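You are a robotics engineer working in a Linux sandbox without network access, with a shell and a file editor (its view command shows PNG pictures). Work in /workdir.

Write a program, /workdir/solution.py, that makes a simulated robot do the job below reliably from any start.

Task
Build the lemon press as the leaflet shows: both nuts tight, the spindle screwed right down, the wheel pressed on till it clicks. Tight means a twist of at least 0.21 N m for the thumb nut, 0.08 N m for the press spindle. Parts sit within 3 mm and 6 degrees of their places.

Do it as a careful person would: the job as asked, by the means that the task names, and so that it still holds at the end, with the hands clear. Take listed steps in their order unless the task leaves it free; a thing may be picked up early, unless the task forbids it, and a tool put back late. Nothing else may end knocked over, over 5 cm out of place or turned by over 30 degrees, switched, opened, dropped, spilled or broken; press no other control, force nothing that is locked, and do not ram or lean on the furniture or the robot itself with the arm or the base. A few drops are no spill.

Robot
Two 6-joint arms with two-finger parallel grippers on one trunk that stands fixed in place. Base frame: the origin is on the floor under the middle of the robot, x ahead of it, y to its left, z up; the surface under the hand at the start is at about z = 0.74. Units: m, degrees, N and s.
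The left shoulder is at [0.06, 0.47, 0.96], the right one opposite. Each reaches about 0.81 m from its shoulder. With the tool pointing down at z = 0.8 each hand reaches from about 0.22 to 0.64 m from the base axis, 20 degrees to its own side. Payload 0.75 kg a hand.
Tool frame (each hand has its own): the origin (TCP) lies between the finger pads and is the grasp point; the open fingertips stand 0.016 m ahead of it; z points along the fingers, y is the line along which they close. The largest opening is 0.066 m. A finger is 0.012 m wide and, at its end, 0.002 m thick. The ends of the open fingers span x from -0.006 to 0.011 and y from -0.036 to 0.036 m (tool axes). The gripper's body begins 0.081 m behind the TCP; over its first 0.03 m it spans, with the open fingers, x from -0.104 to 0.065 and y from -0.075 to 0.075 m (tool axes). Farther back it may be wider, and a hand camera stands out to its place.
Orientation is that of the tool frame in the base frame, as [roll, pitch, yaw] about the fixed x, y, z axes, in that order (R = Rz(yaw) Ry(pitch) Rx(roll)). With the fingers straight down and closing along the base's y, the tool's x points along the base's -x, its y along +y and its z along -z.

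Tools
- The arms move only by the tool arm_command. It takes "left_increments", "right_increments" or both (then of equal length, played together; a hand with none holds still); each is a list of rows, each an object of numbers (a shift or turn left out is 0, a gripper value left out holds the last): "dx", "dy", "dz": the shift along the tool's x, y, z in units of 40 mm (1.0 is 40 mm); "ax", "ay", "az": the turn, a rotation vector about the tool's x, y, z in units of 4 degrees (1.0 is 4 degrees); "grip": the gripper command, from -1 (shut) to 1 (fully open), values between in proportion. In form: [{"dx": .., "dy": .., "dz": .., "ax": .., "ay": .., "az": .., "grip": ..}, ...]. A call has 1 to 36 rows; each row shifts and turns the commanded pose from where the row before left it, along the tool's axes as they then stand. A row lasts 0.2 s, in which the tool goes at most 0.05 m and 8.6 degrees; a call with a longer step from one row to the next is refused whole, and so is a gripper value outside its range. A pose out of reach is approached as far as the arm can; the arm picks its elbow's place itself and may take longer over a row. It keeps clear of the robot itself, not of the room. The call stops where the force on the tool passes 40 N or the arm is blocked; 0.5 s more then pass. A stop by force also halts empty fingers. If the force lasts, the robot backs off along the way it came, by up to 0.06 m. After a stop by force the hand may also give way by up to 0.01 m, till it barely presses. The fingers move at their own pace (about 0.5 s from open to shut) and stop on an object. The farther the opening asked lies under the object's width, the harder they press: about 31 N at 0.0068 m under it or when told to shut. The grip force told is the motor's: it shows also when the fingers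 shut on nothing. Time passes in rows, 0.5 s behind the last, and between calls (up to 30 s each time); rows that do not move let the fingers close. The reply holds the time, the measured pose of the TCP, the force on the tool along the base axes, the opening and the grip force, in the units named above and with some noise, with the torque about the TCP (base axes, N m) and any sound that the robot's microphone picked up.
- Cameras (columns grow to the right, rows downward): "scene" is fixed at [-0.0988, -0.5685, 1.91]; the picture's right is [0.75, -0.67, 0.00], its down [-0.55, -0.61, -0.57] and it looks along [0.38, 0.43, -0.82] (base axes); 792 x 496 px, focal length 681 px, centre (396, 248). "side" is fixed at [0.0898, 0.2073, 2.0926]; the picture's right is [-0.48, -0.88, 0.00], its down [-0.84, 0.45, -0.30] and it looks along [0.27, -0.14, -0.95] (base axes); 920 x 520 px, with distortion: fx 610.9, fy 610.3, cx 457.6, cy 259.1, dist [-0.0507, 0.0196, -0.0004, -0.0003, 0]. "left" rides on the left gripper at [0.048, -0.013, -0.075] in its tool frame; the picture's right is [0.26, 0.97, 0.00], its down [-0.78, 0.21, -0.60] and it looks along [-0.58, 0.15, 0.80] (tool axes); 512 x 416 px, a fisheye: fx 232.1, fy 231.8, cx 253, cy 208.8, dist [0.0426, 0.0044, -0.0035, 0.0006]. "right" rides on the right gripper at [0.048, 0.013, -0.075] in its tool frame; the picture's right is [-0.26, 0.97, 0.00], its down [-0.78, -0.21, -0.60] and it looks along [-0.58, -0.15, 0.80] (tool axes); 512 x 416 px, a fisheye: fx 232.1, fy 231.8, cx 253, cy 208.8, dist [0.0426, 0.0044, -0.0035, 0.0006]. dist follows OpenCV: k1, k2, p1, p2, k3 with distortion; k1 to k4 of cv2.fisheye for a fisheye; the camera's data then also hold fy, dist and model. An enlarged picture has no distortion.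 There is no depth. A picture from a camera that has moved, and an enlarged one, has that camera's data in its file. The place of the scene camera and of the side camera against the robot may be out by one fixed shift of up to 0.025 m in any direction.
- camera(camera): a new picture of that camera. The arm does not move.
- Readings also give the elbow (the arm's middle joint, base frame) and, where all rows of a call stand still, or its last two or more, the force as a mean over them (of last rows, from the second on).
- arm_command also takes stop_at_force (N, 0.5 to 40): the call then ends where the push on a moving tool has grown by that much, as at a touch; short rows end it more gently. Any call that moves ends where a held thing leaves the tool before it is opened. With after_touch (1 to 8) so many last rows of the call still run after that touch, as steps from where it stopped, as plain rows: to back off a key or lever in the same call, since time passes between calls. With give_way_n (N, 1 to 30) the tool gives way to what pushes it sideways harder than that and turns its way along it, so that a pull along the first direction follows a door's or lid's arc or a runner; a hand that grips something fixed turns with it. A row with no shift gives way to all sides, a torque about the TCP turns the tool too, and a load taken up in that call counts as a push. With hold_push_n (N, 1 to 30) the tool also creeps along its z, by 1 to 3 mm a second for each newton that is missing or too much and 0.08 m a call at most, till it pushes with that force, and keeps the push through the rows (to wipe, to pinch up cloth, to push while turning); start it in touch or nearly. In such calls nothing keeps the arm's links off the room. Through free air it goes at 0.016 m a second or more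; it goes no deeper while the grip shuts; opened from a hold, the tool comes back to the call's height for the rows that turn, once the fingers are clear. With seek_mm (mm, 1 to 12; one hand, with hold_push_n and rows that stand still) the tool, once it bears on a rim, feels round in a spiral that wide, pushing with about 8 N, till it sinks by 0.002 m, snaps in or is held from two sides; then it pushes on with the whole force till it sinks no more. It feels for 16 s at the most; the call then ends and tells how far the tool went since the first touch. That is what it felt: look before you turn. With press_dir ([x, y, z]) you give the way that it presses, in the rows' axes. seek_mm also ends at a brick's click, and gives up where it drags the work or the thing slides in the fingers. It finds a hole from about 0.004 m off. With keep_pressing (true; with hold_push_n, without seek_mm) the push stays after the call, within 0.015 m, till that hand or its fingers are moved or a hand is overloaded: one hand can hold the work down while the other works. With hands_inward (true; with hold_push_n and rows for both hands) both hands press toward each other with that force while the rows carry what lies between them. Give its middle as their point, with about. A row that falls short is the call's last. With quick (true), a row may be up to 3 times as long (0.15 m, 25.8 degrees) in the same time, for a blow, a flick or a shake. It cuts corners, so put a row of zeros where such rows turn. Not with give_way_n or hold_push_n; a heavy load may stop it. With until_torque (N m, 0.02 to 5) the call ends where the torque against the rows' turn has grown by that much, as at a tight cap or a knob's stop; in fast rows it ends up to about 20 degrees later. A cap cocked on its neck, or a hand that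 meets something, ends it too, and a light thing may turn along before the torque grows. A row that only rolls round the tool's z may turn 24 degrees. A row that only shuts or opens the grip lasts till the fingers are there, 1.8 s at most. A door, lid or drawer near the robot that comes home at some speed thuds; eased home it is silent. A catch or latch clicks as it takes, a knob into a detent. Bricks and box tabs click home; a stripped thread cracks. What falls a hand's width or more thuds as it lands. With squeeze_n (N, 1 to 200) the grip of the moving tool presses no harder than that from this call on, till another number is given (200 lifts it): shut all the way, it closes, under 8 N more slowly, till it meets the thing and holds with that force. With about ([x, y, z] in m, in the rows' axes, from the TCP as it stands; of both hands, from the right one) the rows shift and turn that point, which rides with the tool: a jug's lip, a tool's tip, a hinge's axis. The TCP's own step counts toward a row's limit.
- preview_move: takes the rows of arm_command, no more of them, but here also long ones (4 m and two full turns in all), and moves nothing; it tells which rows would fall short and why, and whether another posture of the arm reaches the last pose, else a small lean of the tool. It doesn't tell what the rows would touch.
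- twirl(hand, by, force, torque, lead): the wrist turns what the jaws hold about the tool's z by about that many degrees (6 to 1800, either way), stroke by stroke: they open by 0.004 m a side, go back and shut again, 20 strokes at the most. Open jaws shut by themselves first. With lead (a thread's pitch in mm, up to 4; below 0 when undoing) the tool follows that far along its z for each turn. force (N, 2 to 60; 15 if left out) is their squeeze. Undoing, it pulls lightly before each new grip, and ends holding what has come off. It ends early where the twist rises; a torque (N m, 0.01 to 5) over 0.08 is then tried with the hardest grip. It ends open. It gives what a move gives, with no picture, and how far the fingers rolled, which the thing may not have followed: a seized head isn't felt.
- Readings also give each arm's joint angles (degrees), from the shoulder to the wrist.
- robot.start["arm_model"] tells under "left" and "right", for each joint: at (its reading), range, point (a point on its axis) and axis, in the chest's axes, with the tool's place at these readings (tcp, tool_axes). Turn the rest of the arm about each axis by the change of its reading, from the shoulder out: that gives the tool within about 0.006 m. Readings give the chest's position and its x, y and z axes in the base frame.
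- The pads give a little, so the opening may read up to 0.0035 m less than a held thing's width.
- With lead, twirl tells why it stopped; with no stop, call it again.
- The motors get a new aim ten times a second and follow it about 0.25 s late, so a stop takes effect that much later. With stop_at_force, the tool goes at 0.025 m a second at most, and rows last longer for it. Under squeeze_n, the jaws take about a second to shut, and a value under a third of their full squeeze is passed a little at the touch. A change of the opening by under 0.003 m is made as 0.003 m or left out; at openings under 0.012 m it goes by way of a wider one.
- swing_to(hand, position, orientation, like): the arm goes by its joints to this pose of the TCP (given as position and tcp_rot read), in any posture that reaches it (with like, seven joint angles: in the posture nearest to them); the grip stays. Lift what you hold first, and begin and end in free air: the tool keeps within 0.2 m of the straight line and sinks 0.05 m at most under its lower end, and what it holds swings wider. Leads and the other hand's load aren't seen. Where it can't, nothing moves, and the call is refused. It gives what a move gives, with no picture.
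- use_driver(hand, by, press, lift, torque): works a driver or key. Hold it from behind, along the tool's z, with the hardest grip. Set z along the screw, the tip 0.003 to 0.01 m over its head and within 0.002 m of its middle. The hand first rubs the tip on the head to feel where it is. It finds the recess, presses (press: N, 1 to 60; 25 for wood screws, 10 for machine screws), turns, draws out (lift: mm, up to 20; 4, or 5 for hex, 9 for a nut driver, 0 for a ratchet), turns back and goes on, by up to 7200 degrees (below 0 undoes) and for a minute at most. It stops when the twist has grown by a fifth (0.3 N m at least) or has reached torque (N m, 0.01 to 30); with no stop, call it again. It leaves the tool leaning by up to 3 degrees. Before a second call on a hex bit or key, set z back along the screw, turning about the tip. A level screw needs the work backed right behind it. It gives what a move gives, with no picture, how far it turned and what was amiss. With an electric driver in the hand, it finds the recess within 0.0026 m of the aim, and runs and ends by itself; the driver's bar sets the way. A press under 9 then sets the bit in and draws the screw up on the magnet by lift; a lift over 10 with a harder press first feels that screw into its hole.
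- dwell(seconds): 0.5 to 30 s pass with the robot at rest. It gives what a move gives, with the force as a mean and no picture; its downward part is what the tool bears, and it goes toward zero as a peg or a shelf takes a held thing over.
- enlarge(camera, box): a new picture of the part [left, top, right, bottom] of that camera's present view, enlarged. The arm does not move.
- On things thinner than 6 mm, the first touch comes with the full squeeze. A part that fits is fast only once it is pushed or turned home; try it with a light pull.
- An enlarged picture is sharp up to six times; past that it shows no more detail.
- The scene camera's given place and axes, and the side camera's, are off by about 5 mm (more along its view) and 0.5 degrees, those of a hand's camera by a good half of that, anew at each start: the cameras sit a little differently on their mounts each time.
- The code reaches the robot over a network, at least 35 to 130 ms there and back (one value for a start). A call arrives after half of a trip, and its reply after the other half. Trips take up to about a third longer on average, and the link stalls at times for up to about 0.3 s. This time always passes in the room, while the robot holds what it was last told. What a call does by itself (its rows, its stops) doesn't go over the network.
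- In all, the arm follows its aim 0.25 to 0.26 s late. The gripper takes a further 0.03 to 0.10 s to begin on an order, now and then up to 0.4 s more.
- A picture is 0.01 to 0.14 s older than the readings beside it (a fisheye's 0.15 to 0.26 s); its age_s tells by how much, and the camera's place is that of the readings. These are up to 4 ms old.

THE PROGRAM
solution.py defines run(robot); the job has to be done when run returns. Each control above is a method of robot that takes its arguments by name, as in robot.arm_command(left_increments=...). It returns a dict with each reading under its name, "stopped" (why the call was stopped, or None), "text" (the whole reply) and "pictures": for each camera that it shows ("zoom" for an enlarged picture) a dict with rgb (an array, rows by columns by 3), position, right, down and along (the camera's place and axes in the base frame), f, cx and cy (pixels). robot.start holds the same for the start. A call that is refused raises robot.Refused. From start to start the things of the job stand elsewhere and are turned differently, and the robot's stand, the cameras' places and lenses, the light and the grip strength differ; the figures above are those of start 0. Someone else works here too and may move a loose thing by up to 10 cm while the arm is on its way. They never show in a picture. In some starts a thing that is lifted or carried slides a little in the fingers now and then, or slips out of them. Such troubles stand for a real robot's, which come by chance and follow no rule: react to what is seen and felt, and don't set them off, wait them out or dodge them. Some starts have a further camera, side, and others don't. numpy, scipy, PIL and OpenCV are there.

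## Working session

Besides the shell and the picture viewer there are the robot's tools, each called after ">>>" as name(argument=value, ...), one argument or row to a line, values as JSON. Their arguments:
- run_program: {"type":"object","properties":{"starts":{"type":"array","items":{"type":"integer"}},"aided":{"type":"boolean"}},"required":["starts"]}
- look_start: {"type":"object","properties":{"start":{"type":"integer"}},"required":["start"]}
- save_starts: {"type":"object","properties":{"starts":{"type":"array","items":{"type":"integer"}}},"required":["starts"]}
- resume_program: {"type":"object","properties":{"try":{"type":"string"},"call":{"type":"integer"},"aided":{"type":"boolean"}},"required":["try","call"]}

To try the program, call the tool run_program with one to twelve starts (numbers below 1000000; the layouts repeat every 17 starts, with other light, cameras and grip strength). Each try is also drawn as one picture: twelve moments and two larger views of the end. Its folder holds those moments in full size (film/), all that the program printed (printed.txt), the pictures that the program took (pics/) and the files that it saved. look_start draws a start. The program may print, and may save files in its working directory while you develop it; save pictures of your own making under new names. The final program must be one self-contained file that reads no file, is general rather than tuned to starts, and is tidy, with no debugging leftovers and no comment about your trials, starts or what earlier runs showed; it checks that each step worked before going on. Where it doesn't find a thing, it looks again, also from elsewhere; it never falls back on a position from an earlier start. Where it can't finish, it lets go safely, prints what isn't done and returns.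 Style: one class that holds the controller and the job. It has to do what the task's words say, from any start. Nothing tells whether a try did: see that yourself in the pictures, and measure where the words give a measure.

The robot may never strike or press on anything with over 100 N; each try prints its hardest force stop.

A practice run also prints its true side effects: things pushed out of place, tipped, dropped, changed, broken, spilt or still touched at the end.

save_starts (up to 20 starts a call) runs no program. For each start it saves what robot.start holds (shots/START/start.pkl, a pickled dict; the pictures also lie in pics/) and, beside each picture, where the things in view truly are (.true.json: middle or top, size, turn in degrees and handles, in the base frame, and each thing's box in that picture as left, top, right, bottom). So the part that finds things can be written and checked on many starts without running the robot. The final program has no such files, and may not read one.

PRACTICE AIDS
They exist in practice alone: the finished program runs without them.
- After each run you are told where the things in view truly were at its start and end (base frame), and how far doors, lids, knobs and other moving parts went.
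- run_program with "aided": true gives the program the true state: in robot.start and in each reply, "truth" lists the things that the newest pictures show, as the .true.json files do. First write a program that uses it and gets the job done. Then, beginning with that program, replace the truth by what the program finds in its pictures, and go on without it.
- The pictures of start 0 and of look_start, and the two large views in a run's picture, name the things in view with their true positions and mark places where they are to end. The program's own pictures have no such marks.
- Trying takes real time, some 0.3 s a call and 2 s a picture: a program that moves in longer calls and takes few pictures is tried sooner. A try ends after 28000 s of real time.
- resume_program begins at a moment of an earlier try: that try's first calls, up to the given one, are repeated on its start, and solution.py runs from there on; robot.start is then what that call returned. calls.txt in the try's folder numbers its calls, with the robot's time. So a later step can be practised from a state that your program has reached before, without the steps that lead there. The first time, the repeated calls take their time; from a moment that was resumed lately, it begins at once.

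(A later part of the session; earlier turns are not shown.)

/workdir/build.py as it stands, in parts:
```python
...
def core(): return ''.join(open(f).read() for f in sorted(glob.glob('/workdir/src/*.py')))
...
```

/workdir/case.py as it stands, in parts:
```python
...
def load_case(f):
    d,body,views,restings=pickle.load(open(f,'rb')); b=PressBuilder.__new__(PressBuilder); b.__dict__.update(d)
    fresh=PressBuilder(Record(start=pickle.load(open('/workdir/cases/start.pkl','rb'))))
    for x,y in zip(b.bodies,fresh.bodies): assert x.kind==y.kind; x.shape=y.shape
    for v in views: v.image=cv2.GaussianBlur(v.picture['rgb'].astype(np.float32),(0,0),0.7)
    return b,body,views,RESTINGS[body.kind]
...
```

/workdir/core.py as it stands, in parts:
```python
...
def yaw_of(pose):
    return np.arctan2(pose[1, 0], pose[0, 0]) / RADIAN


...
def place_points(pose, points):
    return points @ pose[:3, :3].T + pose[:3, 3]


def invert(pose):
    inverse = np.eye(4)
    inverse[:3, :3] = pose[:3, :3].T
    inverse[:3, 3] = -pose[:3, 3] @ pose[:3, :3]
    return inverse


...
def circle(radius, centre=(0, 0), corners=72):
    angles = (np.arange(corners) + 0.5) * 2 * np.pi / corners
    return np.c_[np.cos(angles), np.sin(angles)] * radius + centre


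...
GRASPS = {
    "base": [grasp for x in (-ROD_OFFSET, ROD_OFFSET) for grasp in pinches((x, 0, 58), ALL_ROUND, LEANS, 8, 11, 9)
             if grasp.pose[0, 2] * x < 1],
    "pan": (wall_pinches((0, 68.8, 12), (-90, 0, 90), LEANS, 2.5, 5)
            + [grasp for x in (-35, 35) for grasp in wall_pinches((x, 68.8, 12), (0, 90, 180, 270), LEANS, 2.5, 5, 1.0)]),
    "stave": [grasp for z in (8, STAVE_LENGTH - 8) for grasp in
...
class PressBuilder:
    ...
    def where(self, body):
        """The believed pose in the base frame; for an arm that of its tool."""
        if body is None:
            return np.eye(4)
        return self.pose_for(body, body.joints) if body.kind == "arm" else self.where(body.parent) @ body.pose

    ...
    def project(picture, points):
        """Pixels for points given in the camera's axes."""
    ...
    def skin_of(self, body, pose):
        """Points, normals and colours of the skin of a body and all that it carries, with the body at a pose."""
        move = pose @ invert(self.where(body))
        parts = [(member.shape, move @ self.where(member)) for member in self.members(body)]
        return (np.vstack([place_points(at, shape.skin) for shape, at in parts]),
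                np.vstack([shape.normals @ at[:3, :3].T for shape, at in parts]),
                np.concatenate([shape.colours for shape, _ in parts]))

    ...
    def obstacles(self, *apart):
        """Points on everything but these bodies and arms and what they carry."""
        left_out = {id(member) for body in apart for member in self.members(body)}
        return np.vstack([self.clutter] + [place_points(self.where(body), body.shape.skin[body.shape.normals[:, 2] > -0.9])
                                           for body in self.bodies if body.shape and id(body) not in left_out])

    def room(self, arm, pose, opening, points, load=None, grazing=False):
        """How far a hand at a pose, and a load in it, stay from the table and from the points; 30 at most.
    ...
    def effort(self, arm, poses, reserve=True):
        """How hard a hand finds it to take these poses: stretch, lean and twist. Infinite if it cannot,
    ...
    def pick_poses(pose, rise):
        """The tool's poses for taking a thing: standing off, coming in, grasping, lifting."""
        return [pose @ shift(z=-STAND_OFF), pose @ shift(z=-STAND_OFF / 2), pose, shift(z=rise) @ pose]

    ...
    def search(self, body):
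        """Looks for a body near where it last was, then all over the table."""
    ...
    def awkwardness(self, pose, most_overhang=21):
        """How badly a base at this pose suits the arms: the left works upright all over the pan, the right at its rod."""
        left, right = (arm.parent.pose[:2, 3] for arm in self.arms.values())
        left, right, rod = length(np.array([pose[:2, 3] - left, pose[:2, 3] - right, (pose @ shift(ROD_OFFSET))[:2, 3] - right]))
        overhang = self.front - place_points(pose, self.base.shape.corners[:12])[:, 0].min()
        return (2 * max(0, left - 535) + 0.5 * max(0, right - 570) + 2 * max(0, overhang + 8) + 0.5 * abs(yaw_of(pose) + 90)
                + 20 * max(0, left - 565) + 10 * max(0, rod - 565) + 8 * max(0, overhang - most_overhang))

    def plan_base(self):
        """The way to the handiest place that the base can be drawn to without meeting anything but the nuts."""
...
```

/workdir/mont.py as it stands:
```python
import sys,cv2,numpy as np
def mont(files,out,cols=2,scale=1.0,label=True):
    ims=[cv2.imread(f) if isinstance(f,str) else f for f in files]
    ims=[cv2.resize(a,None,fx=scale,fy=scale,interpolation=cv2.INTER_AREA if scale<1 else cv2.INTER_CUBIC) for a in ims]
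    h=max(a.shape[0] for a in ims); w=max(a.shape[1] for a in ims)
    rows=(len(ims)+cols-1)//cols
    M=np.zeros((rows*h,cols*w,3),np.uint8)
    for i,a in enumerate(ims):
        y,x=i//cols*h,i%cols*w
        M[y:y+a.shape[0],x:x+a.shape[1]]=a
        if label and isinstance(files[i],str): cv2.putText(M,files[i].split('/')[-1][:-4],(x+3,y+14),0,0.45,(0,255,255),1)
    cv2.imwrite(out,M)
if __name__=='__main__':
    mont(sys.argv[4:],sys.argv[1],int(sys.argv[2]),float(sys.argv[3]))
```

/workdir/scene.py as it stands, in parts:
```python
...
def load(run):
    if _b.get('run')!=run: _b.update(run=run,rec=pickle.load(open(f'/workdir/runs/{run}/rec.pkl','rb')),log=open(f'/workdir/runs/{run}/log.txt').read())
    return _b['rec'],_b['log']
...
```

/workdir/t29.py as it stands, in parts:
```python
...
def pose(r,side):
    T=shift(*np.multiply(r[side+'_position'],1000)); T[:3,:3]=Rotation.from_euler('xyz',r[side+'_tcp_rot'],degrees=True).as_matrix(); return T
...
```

View /workdir/v/a.png

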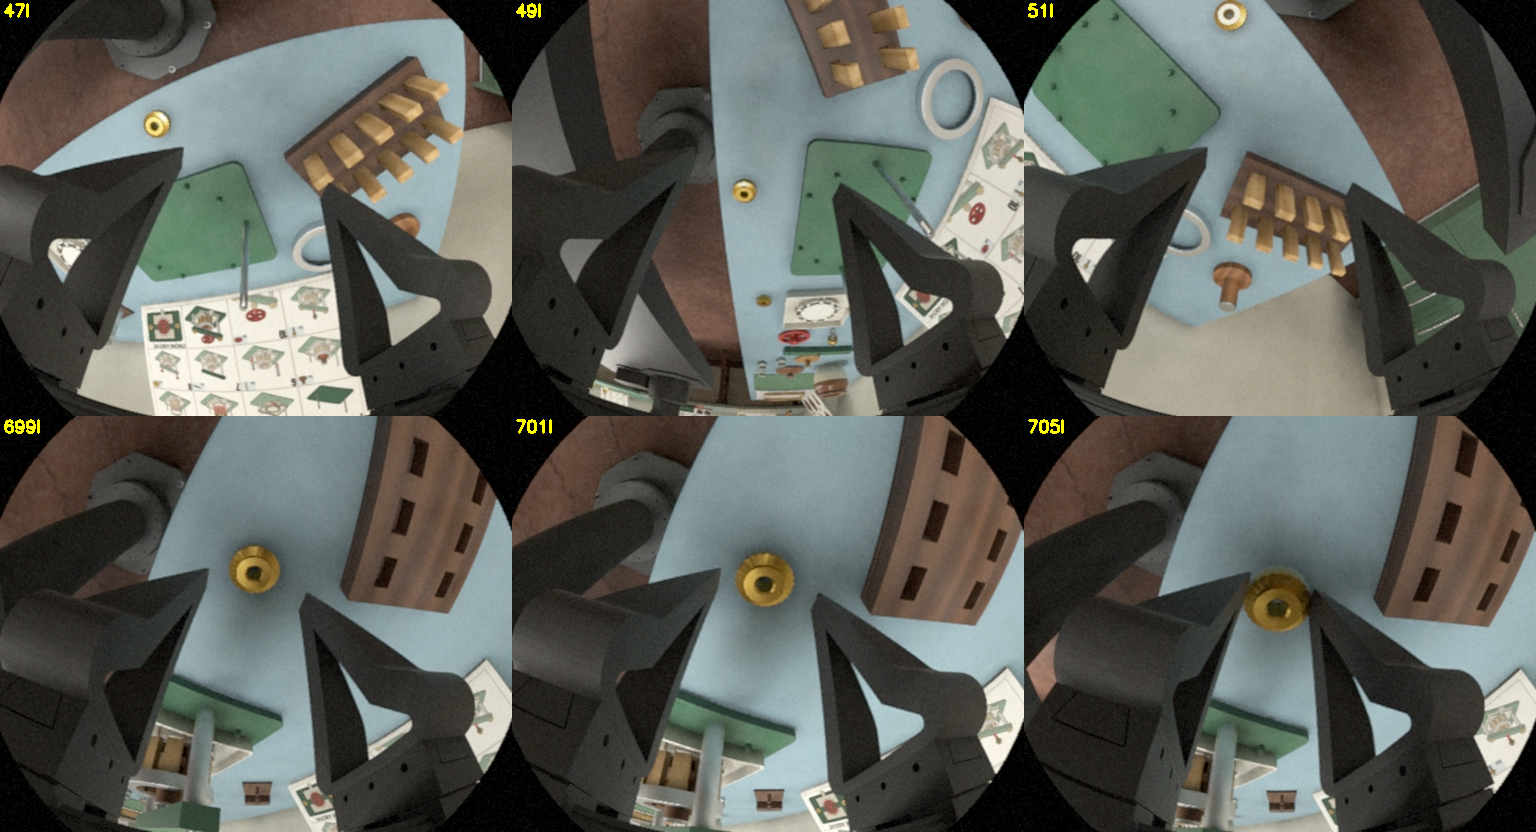

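```bash
cd /workdir && cat replay.py; sed -n '/def nut_shape/,/return finish/p' src/20_shapes.py; sed -n '/def hoop_shape/,/return finish/p' src/20_shapes.py; sed -n '/def tube_shape/,/return finish/p' src/20_shapes.py; ls runs/024_start89/*.pkl
```

```text
# replay a run with its own solution.py on recorded replies; dump the state at each find() after the survey into cases/
import sys,pickle,glob,re,os,numpy as np,cv2,types
run=sys.argv[1]; call=int(sys.argv[2]); D=f'/workdir/runs/{run}'
src=open(D+'/solution.py').read(); src=src[:src.index('import pickle, time, traceback')]
m=types.ModuleType('old'); sys.modules['old']=m; exec(src,m.__dict__)
rec=pickle.load(open(D+'/rec.pkl','rb'))
steps='survey fit_pan fit_staves fit_hoop fit_ram fit_tubes fit_beam fit_nuts fit_spindle fit_wheel stand_down'.split()
k,name,f=max((int(x.group(2)),x.group(1),f) for f in glob.glob(D+'/after_*') for x in [re.search(r'after_(\w+)_(\d+).pkl',f)] if int(x.group(2))<=call)
class Stop(Exception): pass
class R:
    Refused=KeyError
    def __getattr__(s,n):
        def g(**a):
            global k; k+=1
            if k>=len(rec) or k>end: raise Stop
            r=dict(rec[k]); assert r['call']==n,(k,n,r['call']); r['pictures']={c:dict(p,rgb=cv2.imdecode(p['rgb'],1)) for c,p in r['pictures'].items()}; return r
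        return g
end=int(sys.argv[3])
b=m.PressBuilder.__new__(m.PressBuilder); b.__dict__.update(pickle.load(open(f,'rb'))); b.robot=R()
def sa(s,body,*a):
    if body.kind not in ("nut","spindle","pan"): raise Stop
    return _sa(s,body,*a)
_sa=m.PressBuilder.set_aside; m.PressBuilder.set_aside=sa
find=m.PressBuilder.find
def f2(s,body,views,restings):
    r=s.robot; s.robot=None
    for v in views+[a.view for a in s.arms.values()]: v.slopes={}; v.colours={}
    allv=list({id(v):v for v in views+[a.view for a in s.arms.values()]}.values()); keep=[v.image for v in allv]
    for v in allv: v.image=None
    pickle.dump((s.__dict__,body,views,restings),open(f'/workdir/cases/{run}_{body.kind}_{k}.pkl','wb')); s.robot=r
    for v,i in zip(allv,keep): v.image=i
    x=find(s,body,views,restings); print(k,body.kind,x,s.where(body)[:3,3].round(),flush=True); return x
m.PressBuilder.find=f2
try:
    for n in steps[steps.index(name)+1:]: getattr(b,n)()
except (Stop,m.PressBuilder.Trouble,AssertionError) as e: print('end',k,repr(e))
def nut_shape():
    shape = new_shape()
    add_cylinder(shape, 15, 1.3, NUT_HEIGHT - 1.3, "brass", spacing=2.5)
    add_cylinder(shape, 14, 1.3, NUT_HEIGHT, "gleaming brass")
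    add_cylinder(shape, 9.5, 0, 1.3, "gleaming brass")
    for radius, z, spacing in ((14.95, 1.4, 2.5), (14.35, NUT_HEIGHT - 0.5, 2.5), (4.3, NUT_HEIGHT - 0.5, 1.5),
                               (10.3, -1.1, 3), (10.0, -3.6, 3), (4.5, -2.0, 1.5)):
        add_rim(shape, circle(radius), z, spacing)
    return finish(shape)
def hoop_shape():
    shape = new_shape()
    for radius, z in ((49.05, HOOP_HEIGHT), (37.3, HOOP_HEIGHT - 0.3), (37.25, 12.1), (49.2, -0.5), (46.8, 0.5)):
        add_rim(shape, circle(radius), z, 5)
    add_ring(shape, 37.3, 49.3, 12, HOOP_HEIGHT, "steel", 24)
    add_ring(shape, 46.7, 49.3, 0, 12, "steel", 24)
    return finish(shape)
def tube_shape():
    shape = new_shape()
    add_cylinder(shape, 9, 0, TUBE_LENGTH, "steel", spacing=4)
    for radius, z in itertools.product((9, 4.4), (0, TUBE_LENGTH)):
        add_rim(shape, circle(radius), z, 2)
    return finish(shape)
runs/024_start89/after_fit_beam_695.pkl
runs/024_start89/after_fit_hoop_541.pkl
runs/024_start89/after_fit_pan_205.pkl
runs/024_start89/after_fit_ram_603.pkl
runs/024_start89/after_fit_staves_499.pkl
runs/024_start89/after_fit_tubes_667.pkl
runs/024_start89/after_survey_32.pkl
runs/024_start89/rec.pkl
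```

```bash
cd /workdir && cat m3.py m4.py | head -50; python3 m3.py 024_start90:847 024_start92:590 024_start93:599 024_start94:532
```

```text
# montage of the look_round views after given search calls: m3.py run:call ...
import sys,pickle,cv2,numpy as np
rows=[]
for a in sys.argv[1:]:
    run,k=a.split(':'); k=int(k); rec=pickle.load(open(f'runs/{run}/rec.pkl','rb')); ims=[]
    for j in range(k+1,len(rec)):
        for side,p in rec[j]['pictures'].items():
            if 'belief' in rec[j] and len(ims)<3:
                im=cv2.imdecode(p['rgb'],1)[:300,50:460,::-1].copy(); cv2.putText(im,f'{run[-2:]}:{j}',(2,14),0,.5,(0,255,255),1); ims.append(im)
    rows.append(np.hstack(ims+[np.zeros_like(ims[0])]*(3-len(ims))))
cv2.imwrite('v/a.png',np.vstack(rows))
# one zoomed look_round view per case: m4.py run:call:index ...
import sys,pickle,cv2,numpy as np
ims=[]
for a in sys.argv[1:]:
    run,k,n=a.split(':'); k=int(k); rec=pickle.load(open(f'runs/{run}/rec.pkl','rb'))
    js=[j for j in range(k+1,len(rec)) if 'belief' in rec[j]][:3]
    for i in n:
        j=js[int(i)]; p=list(rec[j]['pictures'].values())[0]
        im=cv2.imdecode(p['rgb'],1)[:270,90:420,::-1].copy(); cv2.putText(im,f'{run[-2:]}:{j}',(2,14),0,.5,(0,255,255),1); ims.append(im)
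while len(ims)%4: ims.append(np.zeros_like(ims[0]))
cv2.imwrite('v/a.png',np.vstack([np.hstack(ims[i:i+4]) for i in range(0,len(ims),4)]))
```

View /workdir/v/a.png

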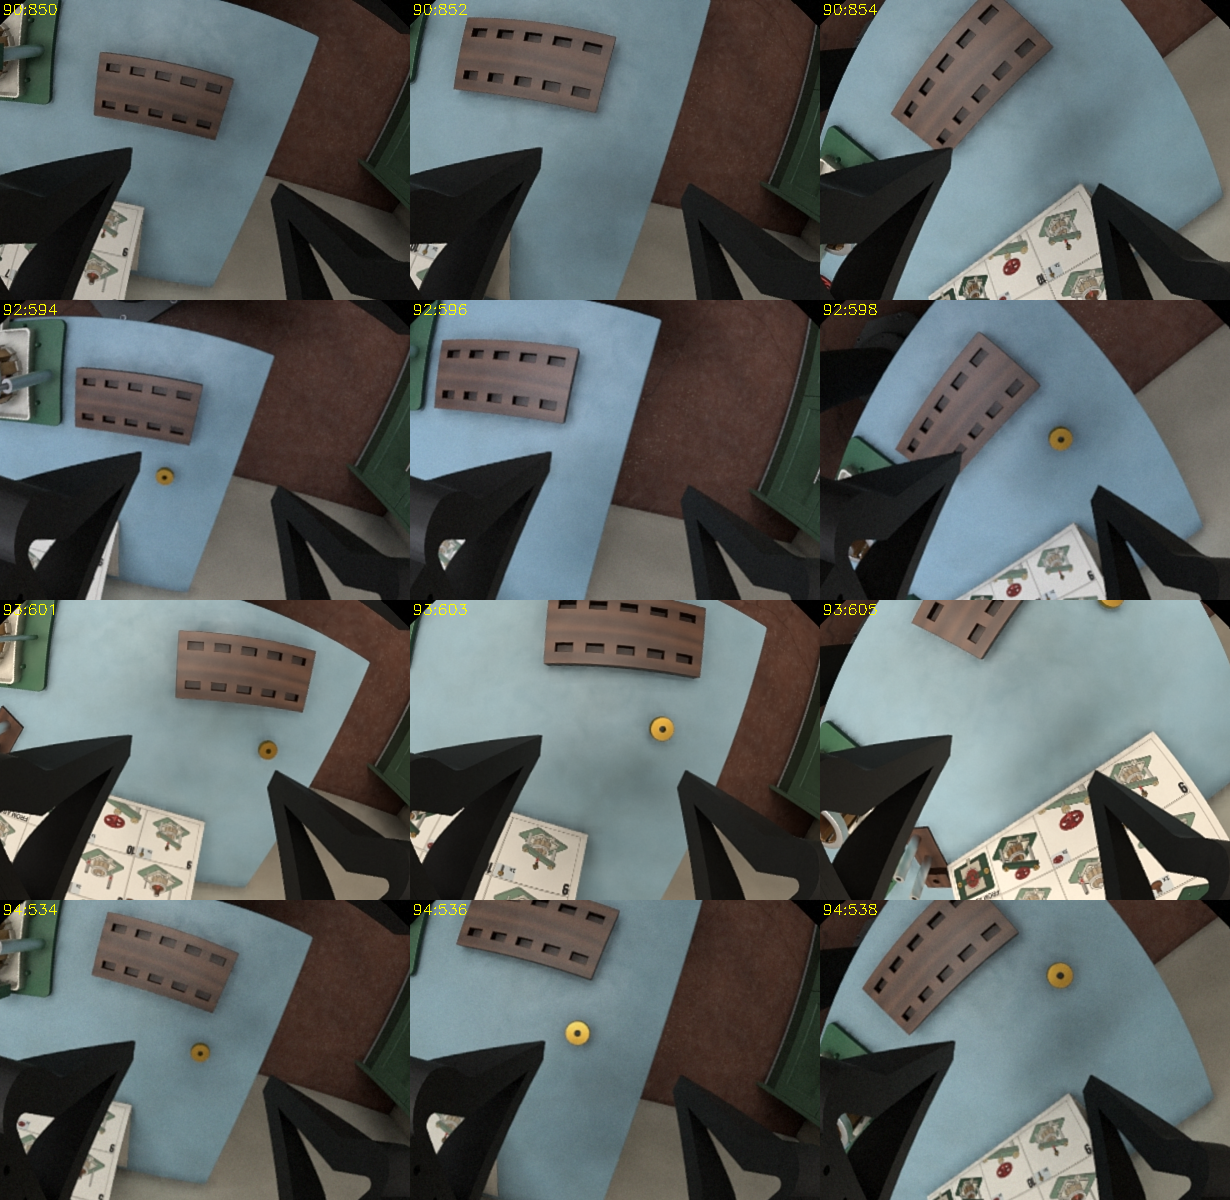

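```bash
cd /workdir && python3 m4.py 024_start90:840:01 024_start92:583:01 024_start93:592:01 024_start94:525:01 024_start96:512:01 024_start97:553:0 024_start98:502:0; for s in 90 92 93 94 95; do grep -A7 -E "^DROP (spindle|tube|beam)" runs/024_start$s/log.txt | tail -n 8 | cut -c1-140| grep -E "INJECT|look_round|search"; done
```

```text
INJECT row 2 of 12
 [838 t1179]> search spindle
  [838 t1179]> look_round [324.9  -2.3 770. ]
INJECT row 14 of 18
 [583 t892]> search tube
  [583 t892]> look_round [377.3 -56.4 770. ]
INJECT row 4 of 21
 [590 t894]> search tube
  [590 t894]> look_round [449.1  59.2 770. ]
INJECT row 15 of 20
 [523 t736]> search beam
  [523 t736]> look_round [333.1  22.6 770. ]
INJECT row 5 of 7
 [789 t1145]> search spindle
  [789 t1145]> look_round [ 542.6 -476.9  770. ]
```

View /workdir/v/a.png

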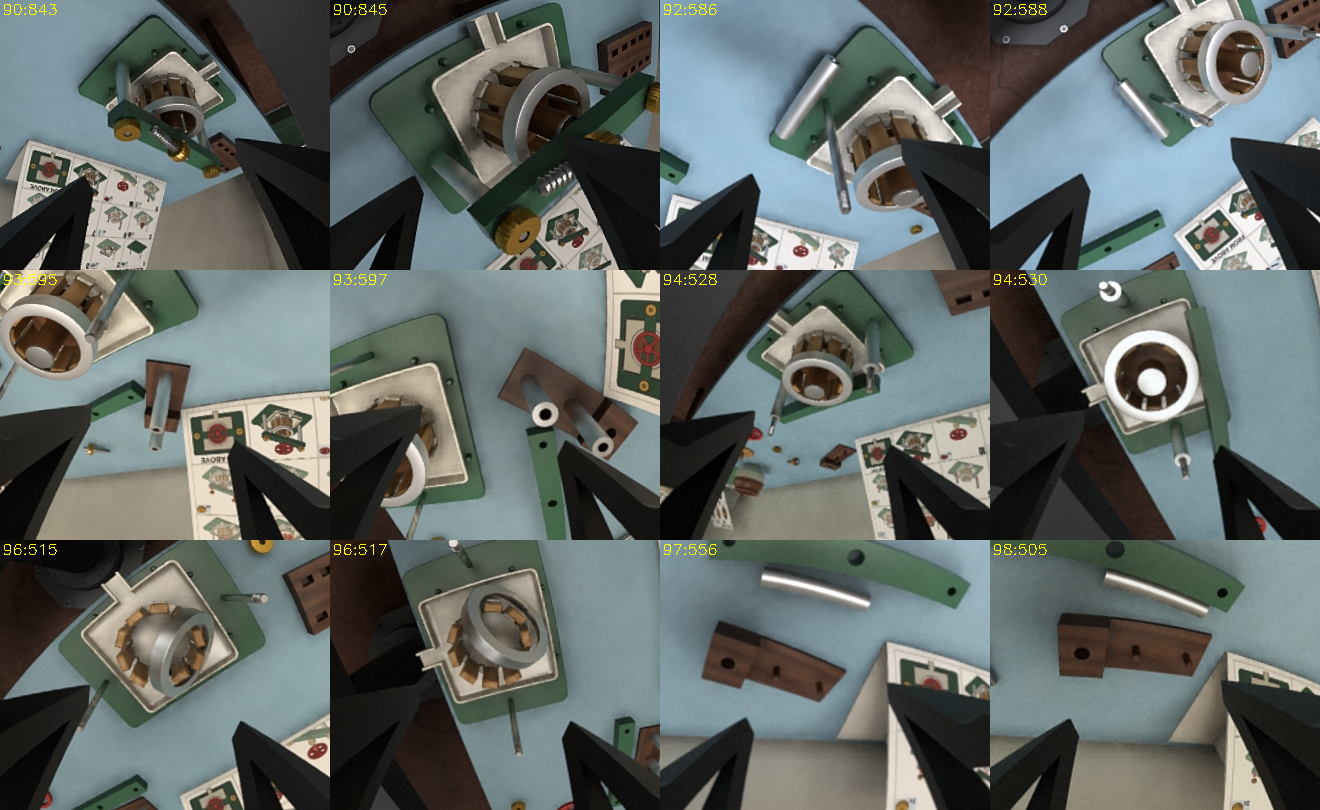

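```bash
cd /workdir && awk '/===== fit_tubes/{p=1} p' runs/024_start93/log.txt | cut -c1-170 | head -n 32; sed -n '/def stand_shape/,/return finish/p' src/20_shapes.py; python3 show.py 024_start93 578-590 -n 3 -c 60,0,460,330; awk '/===== fit_pan/{p=1} p' runs/024_start91/log.txt | grep -vE "confirm|set_grip|settle|lower" | cut -c1-150 | tail -n 62 | head -n 36
```

```text
===== fit_tubes 576 t 870.8 real 1003 cpu 119
[576] plan tube -> <right cost 1.69 tilt 30/30 carry>  
[576 t871]> pick R tube .
 [578] travel L -> None miss [0.  0.6 1.4] n2 
 [578 t877]> close_in R tube .
  [580] travel R -> None miss [-0.3 -0.6 -2.6] n2 
  [581] confirm stand -> True [ 1.  -1.3 -1.3 -0.2 -0.1  0. ] [0.98, [0.75, 0.87, 0.79]] 
  [581] confirm tube -> True [-0.5 -0.4  0.3  0.  -0.1  0. ] [0.92, [0.98, 0.65, 0.34]] 
  [583] confirm stand -> True [ 0.2 -0.3  0.1 -0.   0.   0. ] [0.97, [0.66, 0.86, 0.78]] 
  [583] confirm tube -> True [ 0.  -0.2  0.3 -0.1 -0.   0. ] [0.95, [0.94, 0.62, 0.33]] 
  [583] settle R -> None miss [-1.7  0.5 -1.8] n0 
  [585] settle R -> None miss [-0.1  0.6 -0.6] n1 
  [586] set_grip R ->  open 16.7 f 30.3 
 [588] confirm tube -> True [ 0.6 -0.  -0.   0.7 -0.6  0. ] [1.0, [0.93, 0.67, 0.35]] 
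[588] plan tube -> <right cost 0.92 tilt 29/30 carry>  
DROP tube
INJECT row 4 of 21
TROUBLE travel the arm was stopped: injected drop
[589 t894]> recover
 [590 t894]> search tube
  [590 t894]> look_round [449.1  59.2 770. ]
   [592] travel R -> None miss [-1.3  0.3  0. ] n2 
   [594] travel L -> None miss [-1.7  2.3  0.4] n2 
   [596] travel L -> None miss [-1.3 -0.8 -3.1] n1 
   [598] travel L -> None miss [-0.9 -0.1 -2.4] n1 
  [599] confirm tube -> False [0. 0. 0. 0. 0. 0.] [0.43, 0.52] 
  [599] confirm tube -> False [0. 0. 0. 0. 0. 0.] [0.0, 0.0] 
  [599] confirm tube -> False [0. 0. 0. 0. 0. 0.] [0.0, 0.0] 
  [599] confirm base -> True [-0.  -0.1 -0.4 -0.   0.   0. ] [0.84, [0.73, 0.8, 0.64]] 
  [599] confirm base -> True [-0.5 -0.5  0.  -0.1  0.1  0. ] [0.8, [0.78, 0.76, 0.59]] 
  [599] confirm base -> True [-0.2  0.5  0.7  0.1  0.   0.1] [0.99, [0.39, 0.67, 0.93]] 
  [599] confirm tube -> True [ 1.  -5.   2.3  3.2  1.   0. ] [0.57, [0.57, 0.61, 0.04], 0.61] 
def stand_shape():
    shape = new_shape()
    for outline, top in ((rectangle(52.5, 30, (5, 0)), 6), (rectangle(22.5, 30, (80, 0)), 24)):
        add_rim(shape, outline, top, 5)
        add_prism(shape, outline, 0, top, "brown")
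    add_rim(shape, rectangle(75, 30, (27.5, 0)), 0, 6)
    add_rim(shape, circle(7.5, (80, 0)), 24, 3)
    return finish(shape)
  [134] travel R -> None miss [ 0.  -1.5  0.5] n2 
[141] plan pan -> <right cost 0.80 tilt 1/1 carry>  
[142] travel R -> None miss [-0.7  0.4 -1.5] n1 cpu0.8
[144] travel R -> None miss [-2.4 -2.1 -2.6] n1 cpu0.8
[144 t252]> put_in R . [ 0.   0.  11.8  0.   0.   0. ]
 [144 t252]> line_up R . [ 0.   0.  11.8  0.   0.   0. ] (0,0)
 [153 t261]> check_seat R pan .
[154 t261]> draw_base_near
 [154] plan_base -> # 1 
 [156] travel R -> None miss [-0.2 -0.5  1.6] n2 
 TROUBLE draw_base_near the base's rods are out of reach
[156 t267]> recover
[156 t267]> draw_base_near
 [156] plan_base -> # 1 
 TROUBLE draw_base_near the base's rods are out of reach
[156 t267]> recover
[156 t267]> draw_base_near
 [156] plan_base -> # 1 
 TROUBLE draw_base_near the base's rods are out of reach
[156 t267]> recover
[156 t267]> draw_base_near
 [156] plan_base -> # 1 
 TROUBLE draw_base_near the base's rods are out of reach
[156 t267]> recover
[156 t267]> draw_base_near
 [156] plan_base -> # 1 cpu0.6
 TROUBLE draw_base_near the base's rods are out of reach
[156 t267]> recover
[156 t267]> draw_base_near
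 [156] plan_base -> # 1 
 TROUBLE draw_base_near the base's rods are out of reach
[156 t267]> recover
[156 t267]> draw_base_near
 [156] plan_base -> # 1 
 TROUBLE draw_base_near the base's rods are out of reach
[156 t267]> recover
```

View /workdir/v/a.png

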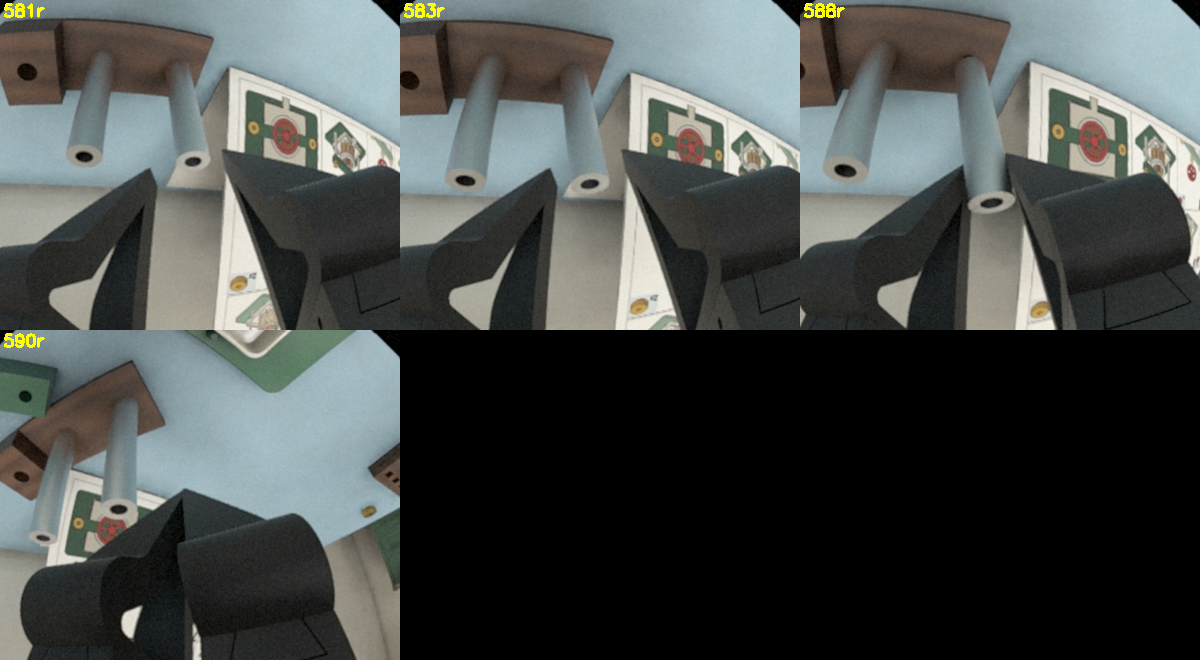

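```bash
cd /workdir && cat > t72.py <<'EOF'
from core import *
import pickle
ims=[]
for run,ks in (('024_start97',(556,558,560)),('024_start98',(505,507,509))):
    rec=pickle.load(open(f'runs/{run}/rec.pkl','rb')); b=PressBuilder(Record(start=dict(rec[0])))
    for k in ks:
        for c,p in rec[k]['pictures'].items():
            B=rec[k]['belief']; cam=[T for kd,T in B if kd=='camera'][c=='right']; S=[T for kd,T in B if kd=='stand'][0]
            sc=5; im=cv2.resize(cv2.imdecode(p['rgb'],1)[...,::-1],None,fx=sc,fy=sc,interpolation=cv2.INTER_CUBIC); im=np.clip(255*(im/255.)**.6,0,255).astype(np.uint8)
            P=lambda q:(b.project(p,place_points(invert(cam)@S,np.array(q,float)))+.5)*sc-.5
            for x in (-27.5,27.5):
                for z in (6,16,26,36):
                    u=P([x,0,z]); cv2.circle(im,(int(u[0]),int(u[1])),2,(255,0,255),-1)
            c0=np.int32(P([0,0,15])).clip(200,[512*sc-200,416*sc-200]); ims.append(im[c0[1]-150:c0[1]+150,c0[0]-200:c0[0]+200])
cv2.imwrite('v/a.png',np.vstack([np.hstack(ims[:3]),np.hstack(ims[3:6])]))
EOF
python3 t72.py; grep -l "tube has been moved\|tube is not where" runs/0{19,20,21,22,23,24}_*/log.txt | wc -l; for f in runs/0{19,20,21,22,23,24}_*/log.txt; do awk '/===== fit_tubes/{p=1} /===== fit_beam/{p=0} p' $f | grep -E "confirm stand" | awk -v f=$f '{gsub(/[\[\]]/," "); d=sqrt($6*$6+$7*$7); if(d>m&&NR>2)m=d} END{if(m>2.5)print f,m}'; done
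```

```text
3
runs/019_start22/log.txt 2.70185
runs/020_start29/log.txt 2.59422
runs/020_start38/log.txt 2.82843
runs/020_start47/log.txt 4.17253
runs/021_start66/log.txt 2.90172
runs/022_start71/log.txt 3.44093
runs/023_start80/log.txt 2.5632
runs/023_start85/log.txt 2.54558
runs/024_start89/log.txt 11.6297
runs/024_start97/log.txt 14.278
runs/024_start98/log.txt 3.4
```

View /workdir/v/a.png

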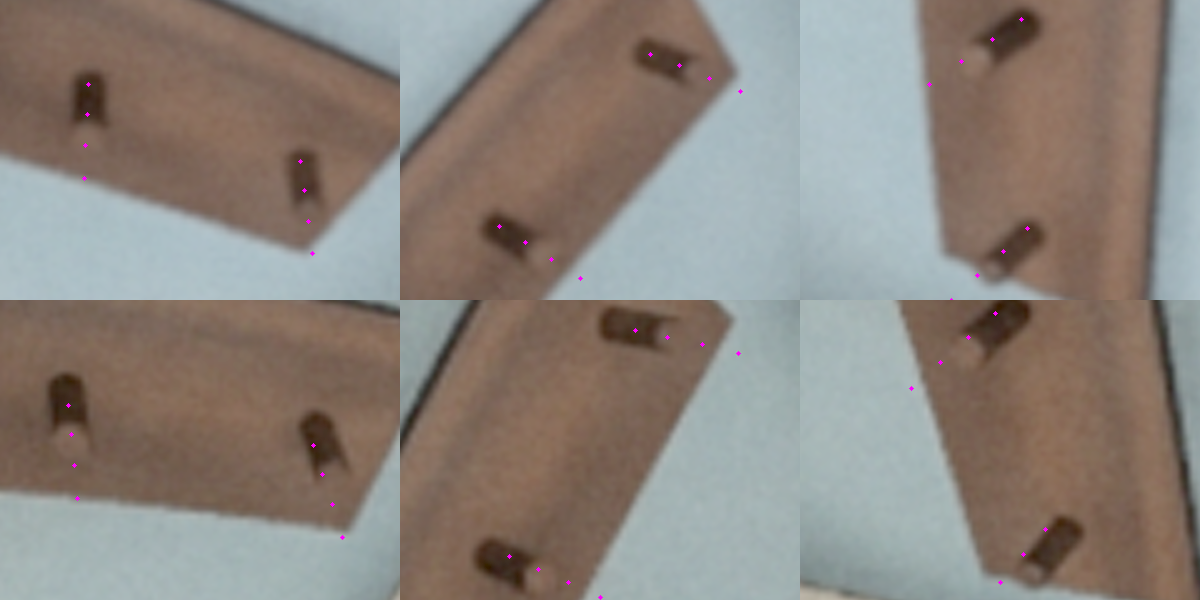

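```bash
cd /workdir && cat > rp.py <<'EOF'
# replay a run (own solution.py) up to a call and dump the belief: rp.py run call -> cases/state_run_call.pkl ; load_state() gives it with the present core
import sys,pickle,glob,re,types,numpy as np,cv2
def dump(run,end):
    D=f'/workdir/runs/{run}'; src=open(D+'/solution.py').read(); src=src[:src.index('import pickle, time, traceback')]
    m=types.ModuleType('old'); sys.modules['old']=m; exec(src,m.__dict__); rec=pickle.load(open(D+'/rec.pkl','rb'))
    steps='survey fit_pan fit_staves fit_hoop fit_ram fit_tubes fit_beam fit_nuts fit_spindle fit_wheel stand_down'.split()
    k,name,f=max((int(x.group(2)),x.group(1),f) for f in glob.glob(D+'/after_*') for x in [re.search(r'after_(\w+)_(\d+).pkl',f)] if int(x.group(2))<=end); K=[k]
    class Stop(Exception): pass
    class R:
        Refused=KeyError
        def __getattr__(s,n):
            def g(**a):
                K[0]+=1
                if K[0]>=len(rec) or K[0]>end: raise Stop
                r=dict(rec[K[0]]); assert r['call']==n,(K,n,r['call']); r['pictures']={c:dict(p,rgb=cv2.imdecode(p['rgb'],1)) for c,p in r['pictures'].items()}; return r
            return g
    b=m.PressBuilder.__new__(m.PressBuilder); b.__dict__.update(pickle.load(open(f,'rb'))); b.robot=R()
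    try:
        for n in steps[steps.index(name)+1:]: getattr(b,n)()
    except (Stop,m.PressBuilder.Trouble,AssertionError) as e: print('end',K,repr(e))
    b.robot=None
    for a in b.arms.values(): a.view.slopes={}; a.view.colours={}
    pickle.dump(b.__dict__,open(f'/workdir/cases/state_{run}_{end}.pkl','wb'))
def load_state(run,end,cls=None):
    import os,core
    f=f'/workdir/cases/state_{run}_{end}.pkl'
    if not os.path.exists(f): dump(run,end)
    cls=cls or core.PressBuilder; b=cls.__new__(cls); b.__dict__.update(pickle.load(open(f,'rb')))
    fresh=core.PressBuilder(core.Record(start=pickle.load(open('/workdir/cases/start.pkl','rb'))))
    for x,y in zip(b.bodies,fresh.bodies): x.shape=y.shape
    b.t=0; b.looks=0; b.note_=[]; return b
EOF
cat > t73.py <<'EOF'
from core import *; from rp import *
np.set_printoptions(precision=1,suppress=True,linewidth=200)
b=load_state('024_start91',156); path=b.plan_base(); T=b.where(b.base)
print(T[:2,3],yaw_of(T),b.awkwardness(T),'->',path[-1][:2,3],yaw_of(path[-1]),b.awkwardness(path[-1]),b.front)
for arm in b.arms.values():
    points=b.obstacles(*b.arms.values(),b.base); own=b.skin_of(b.base,path[0])[0]; R=[]
    for g in GRASPS['base']:
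        if (g.pose[0,3]>0)==(arm.side=='right'):
            e=b.effort(arm,b.pick_poses(path[0]@g.pose,0)+b.pick_poses(path[-1]@g.pose,0))
            if e<9: p=path[0]@g.pose; R.append((e,b.room(arm,p,g.opening,own),min(b.room(arm,at,g.opening,points) for at in b.pick_poses(p,0)),b.room(arm,p,g.opening,b.obstacles(arm,b.base)),*p[:3,2],*p[:3,0]))
    R=np.array(R); print(arm.side,len(R)); print(R[np.argsort(-np.minimum(R[:,1],R[:,2]))[:6]])
EOF
export OMP_NUM_THREADS=1; python3 t73.py
```

```text
end [156] Trouble("the base's rods are out of reach")
[354.4 -11.9] -90.31990111615407 133.71169799703713 -> [352. -12.] -90.0 110.61778834282245 286.0
left 88
[[ 2.4  9.  11.2 11.2  0.7 -0.2 -0.7 -0.7  0.2 -0.7]
 [ 2.1  8.9 16.7 16.7  0.7 -0.  -0.7 -0.7  0.  -0.7]
 [ 1.9  8.9  8.5  8.5 -0.7 -0.2 -0.7  0.7  0.2 -0.7]
 [ 0.9  8.4 16.1 16.1 -0.1 -0.5 -0.9  0.2  0.8 -0.5]
 [ 0.8  8.4 11.9 11.9  0.5 -0.1 -0.9 -0.8  0.2 -0.5]
 [ 1.4  8.3 16.7 16.7  0.1 -0.5 -0.9 -0.2  0.8 -0.5]]
right 90
[[ 3.4  9.  30.  30.   0.2  0.7 -0.7 -0.2 -0.7 -0.7]
 [ 3.9  9.  26.8 30.   0.6  0.4 -0.7 -0.6 -0.4 -0.7]
 [ 1.8  9.  30.  30.  -0.2  0.7 -0.7 -0.2  0.7  0.7]
 [ 1.5  9.  30.  30.  -0.6  0.4 -0.7 -0.6  0.4  0.7]
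 [ 1.9  9.  30.  30.  -0.4  0.6 -0.7  0.4 -0.6 -0.7]
 [ 1.8  9.  30.  30.  -0.7  0.2 -0.7  0.7 -0.2 -0.7]]
```

```bash
cd /workdir && awk '/^DROP spindle/{p=1} p' runs/024_start95/log.txt | grep -vE "travel" | cut -c1-170 | sed -n '1,26p;62,80p'; python3 show.py 024_start95 792 794 796 798 800 849-853 -n 4 -c 100,0,420,270
```

```text
DROP spindle
INJECT row 5 of 7
[788 t1145]> recover
 [789 t1145]> search spindle
  [789 t1145]> look_round [ 542.6 -476.9  770. ]
  [796] confirm spindle -> False [0. 0. 0. 0. 0. 0.] [0.0, 0.48] 
  [796] confirm spindle -> True [ 4.6  0.6 25.8  4.6 -1.4  0.1] [0.0, 0.6, [1.0, 0.68, 0.9]] 
  [796] confirm spindle -> True [ -3.5 -14.7  -0.4  -1.8   0.6  -0. ] [0.46, 0.6, [1.0, 0.72, 0.87]] 
[796] plan spindle -> <right cost 2.21 tilt 14/35 offer>  
[796 t1157]> pick R spindle .
 [796 t1157]> close_in R spindle .
  [798] confirm spindle -> True [ 3.9  8.1  6.7 -3.2  0.9  0. ] [0.45, 0.57, [0.99, 0.69, 0.79]] 
  [800] confirm spindle -> False [0. 0. 0. 0. 0. 0.] [0.49, 0.5] 
  TROUBLE close_in the spindle is not where it was
[800 t1163]> recover
 [800 t1163]> search spindle
  [800 t1163]> look_round [ 565.7 -484.7  770. ]
  [806] confirm spindle -> True [ 1.4 -1.6 -6.5  0.6  0.6 -0. ] [0.55, [1.0, 0.7, 0.92], 0.54] 
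  [806] confirm spindle -> True [ 2.7  5.7  0.1  4.6 -1.   0. ] [0.48, 0.58, [1.0, 0.68, 0.9]] 
  [806] confirm spindle -> True [ -3.3 -14.4  -2.2  -1.    0.5  -0. ] [0.48, 0.59, [1.0, 0.71, 0.86]] 
[806] plan spindle -> <right cost 2.21 tilt 14/35 offer>  
[806 t1179]> pick R spindle .
 [806 t1179]> close_in R spindle .
  [808] confirm spindle -> True [ 3.5  7.7  3.2 -3.6  1.1  0. ] [0.0, 0.57, [0.99, 0.74, 0.79]] 
  [810] confirm spindle -> False [0. 0. 0. 0. 0. 0.] [0.52, 0.52] 
  TROUBLE close_in the spindle is not where it was
  [834 t1246]> look_round [ 561.6 -493.8  770. ]
  [840] confirm spindle -> False [0. 0. 0. 0. 0. 0.] [0.5, 0.49] 
  [840] confirm spindle -> True [ 4.2  7.5  0.5  1.9 -0.2  0. ] [0.54, 0.65, [1.0, 0.79, 0.93]] 
  [840] confirm spindle -> True [ 0.1 -0.7 -2.1 -0.1  0.2 -0. ] [0.62, [1.0, 0.64, 0.76], 0.66] 
[840] plan spindle -> <right cost 2.19 tilt 14/35 offer>  
[840 t1261]> pick R spindle .
 [840 t1261]> close_in R spindle .
  [842] confirm spindle -> True [ 0.6  0.8  2.4 -3.9  1.1  0. ] [0.55, 0.58, [0.98, 0.7, 0.8]] 
  [844] confirm spindle -> True [ 0.2  0.2  0.7 -0.4  0.1  0. ] [0.57, [0.97, 0.7, 0.71], 0.51] 
  [844] settle R -> None miss [-0.2 -0.1  1.2] n0 
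  [845] settle R -> None miss [-0.5 -0.2  0.7] n0 
  [846] set_grip R ->  open 0.0 f 20.5 
  [847] set_grip R ->  open 24.1 f 0.1 
  TROUBLE close_in the fingers missed the spindle
[848 t1274]> recover
[848] plan spindle -> <right cost 2.26 tilt 15/35 offer>  
[848 t1274]> pick R spindle .
 [848 t1274]> close_in R spindle .
  [851] confirm spindle -> True [ 0.4  0.5 -0.1  0.2 -0.   0. ] [0.57, [0.97, 0.7, 0.77], 0.57] 
```

View /workdir/v/a.png

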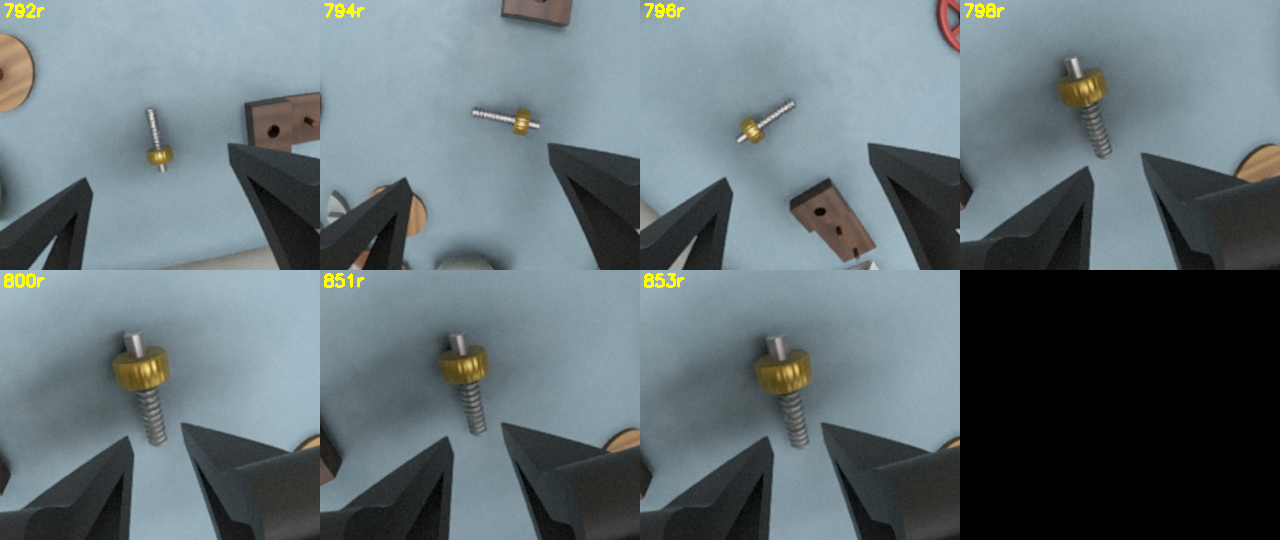

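```bash
cd /workdir && export OMP_NUM_THREADS=1 OPENBLAS_NUM_THREADS=1; sed -i 's/^m.PressBuilder.set_aside=sa//; s/_sa=m.PressBuilder.set_aside; m.PressBuilder.set_aside=sa/_sa=m.PressBuilder.set_aside/' replay.py
(for a in "89 51 52" "90 847 848" "92 188 219" "92 590 591" "93 599 600"; do set -- $a; python3 replay.py 024_start$1 $2 $3; done > v/o1.txt 2>&1 & for a in "94 532 533" "96 519 520" "97 197 228" "96 230 231" "98 509 510"; do set -- $a; python3 replay.py 024_start$1 $2 $3; done > v/o2.txt 2>&1; wait); cat v/o1.txt v/o2.txt; python3 case.py cases/024_start89_nut_51.pkl | tail -n 24
```

```text
51 nut 2.787788570598811 [323. 179. 740.]
end 53 Stop()
847 spindle 0.0 [    0.     0. -5000.]
end 849 Stop()
188 stave 0.0 [    0.     0. -5000.]
218 stave 0.0 [    0.     0. -5000.]
end 220 Stop()
590 tube 0.0 [    0.     0. -5000.]
end 592 Stop()
599 tube 0.0 [    0.     0. -5000.]
end 601 Stop()
532 beam 0.0 [    0.     0. -5000.]
end 534 Stop()
519 hoop 0.0 [    0.     0. -5000.]
end 521 Stop()
197 stave 0.0 [    0.     0. -5000.]
227 stave 0.0 [    0.     0. -5000.]
end 229 Stop()
230 stave 0.0 [    0.     0. -5000.]
end 232 Stop()
509 tube 0.0 [    0.     0. -5000.]
end 511 Stop()
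0.76 [326. 185. 755.] [-0.5  -0.87  0.  ] 2
0.76 [323. 185. 755.] [ 0.5  -0.87  0.  ] 1
0.76 [320. 185. 755.] [-0. -1.  0.] 2
0 [323. 178. 746.] [0. 0. 1.] 1.05 [1.   0.83 0.92] 0.97 [1.   0.82 0.93]
1 [323. 178. 746.] [0. 0. 1.] 0.97 [1.   0.84 0.94] 0.95 [1.   0.82 0.94]
2 [323. 179. 746.] [0. 0. 1.] 0.72 [0.89 0.87 0.9 ] 0.8 [0.89 0.87 0.9 ]
0 [323. 177. 745.] [ 0.  0. -1.] 1.09 [1.   0.84 0.92] 0.96 [1.   0.83 0.92]
1 [323. 178. 745.] [ 0. -0. -1.] 0.85 [1.   0.85 0.93] 0.8 [1.   0.85 0.94]
2 [323. 178. 745.] [ 0. -0. -1.] 0.8 [0.85 0.85 0.89] 0.92 [0.85 0.86 0.9 ]
0 [322. 184. 755.] [ 0.29 -0.96  0.  ] 0.21 [1.   0.87 0.73] 0.46 [1.   0.85 0.74]
1 [323. 184. 755.] [ 0.31 -0.95  0.  ] 0.39 [0.99 0.86 0.85] 0.5 [0.99 0.87 0.84]
2 [323. 184. 755.] [ 0.31 -0.95  0.  ] -0.38 [0.92 0.65 0.5 ] 0.0 [0.92 0.65 0.5 ]
1 [326. 185. 755.] [-0.5  -0.87  0.  ] 0.0 [1.   0.8  0.79] 0.0 [0.98 0.87 0.87]
0 [326. 185. 755.] [-0.5  -0.87  0.  ] -0.21 [1.   0.72 0.68] 0.0 [1.   0.72 0.68]
2 [326. 185. 755.] [-0.5  -0.87  0.  ] -0.44 [1.   0.65 0.56] 0.0 [1.   0.65 0.56]
2 [329. 179. 755.] [-1.  0.  0.] -0.44 [1.   0.61 0.56] 0.0 [1.   0.61 0.56]
2 [554. 533. 755.] [-0. -1.  0.] -0.23 [1.   0.42 0.42] 0.0 [1.   0.42 0.42]
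0 [602. 539. 755.] [-0.5   0.87  0.  ] -0.23 [1.   0.48 0.36] 0.0 [1.   0.48 0.36]
2 [551. 533. 755.] [0. 1. 0.] -0.24 [1.   0.39 0.42] 0.0 [1.   0.39 0.42]
2 [473. 539. 755.] [0.5  0.87 0.  ] -0.26 [1.   0.49 0.35] 0.0 [1.   0.49 0.35]
2 [590. 530. 755.] [ 0.5  -0.87  0.  ] -0.23 [1.   0.43 0.43] 0.0 [1.   0.43 0.43]
2 [482. 539. 755.] [-0.5   0.87  0.  ] -0.26 [1.   0.44 0.35] 0.0 [1.   0.44 0.35]
2 [464. 533. 755.] [-0. -1.  0.] -0.26 [1.   0.45 0.28] 0.0 [1.   0.45 0.28]
FOUND 2.7471599373735476 [323. 179. 746.] [0. 0. 1.]
```

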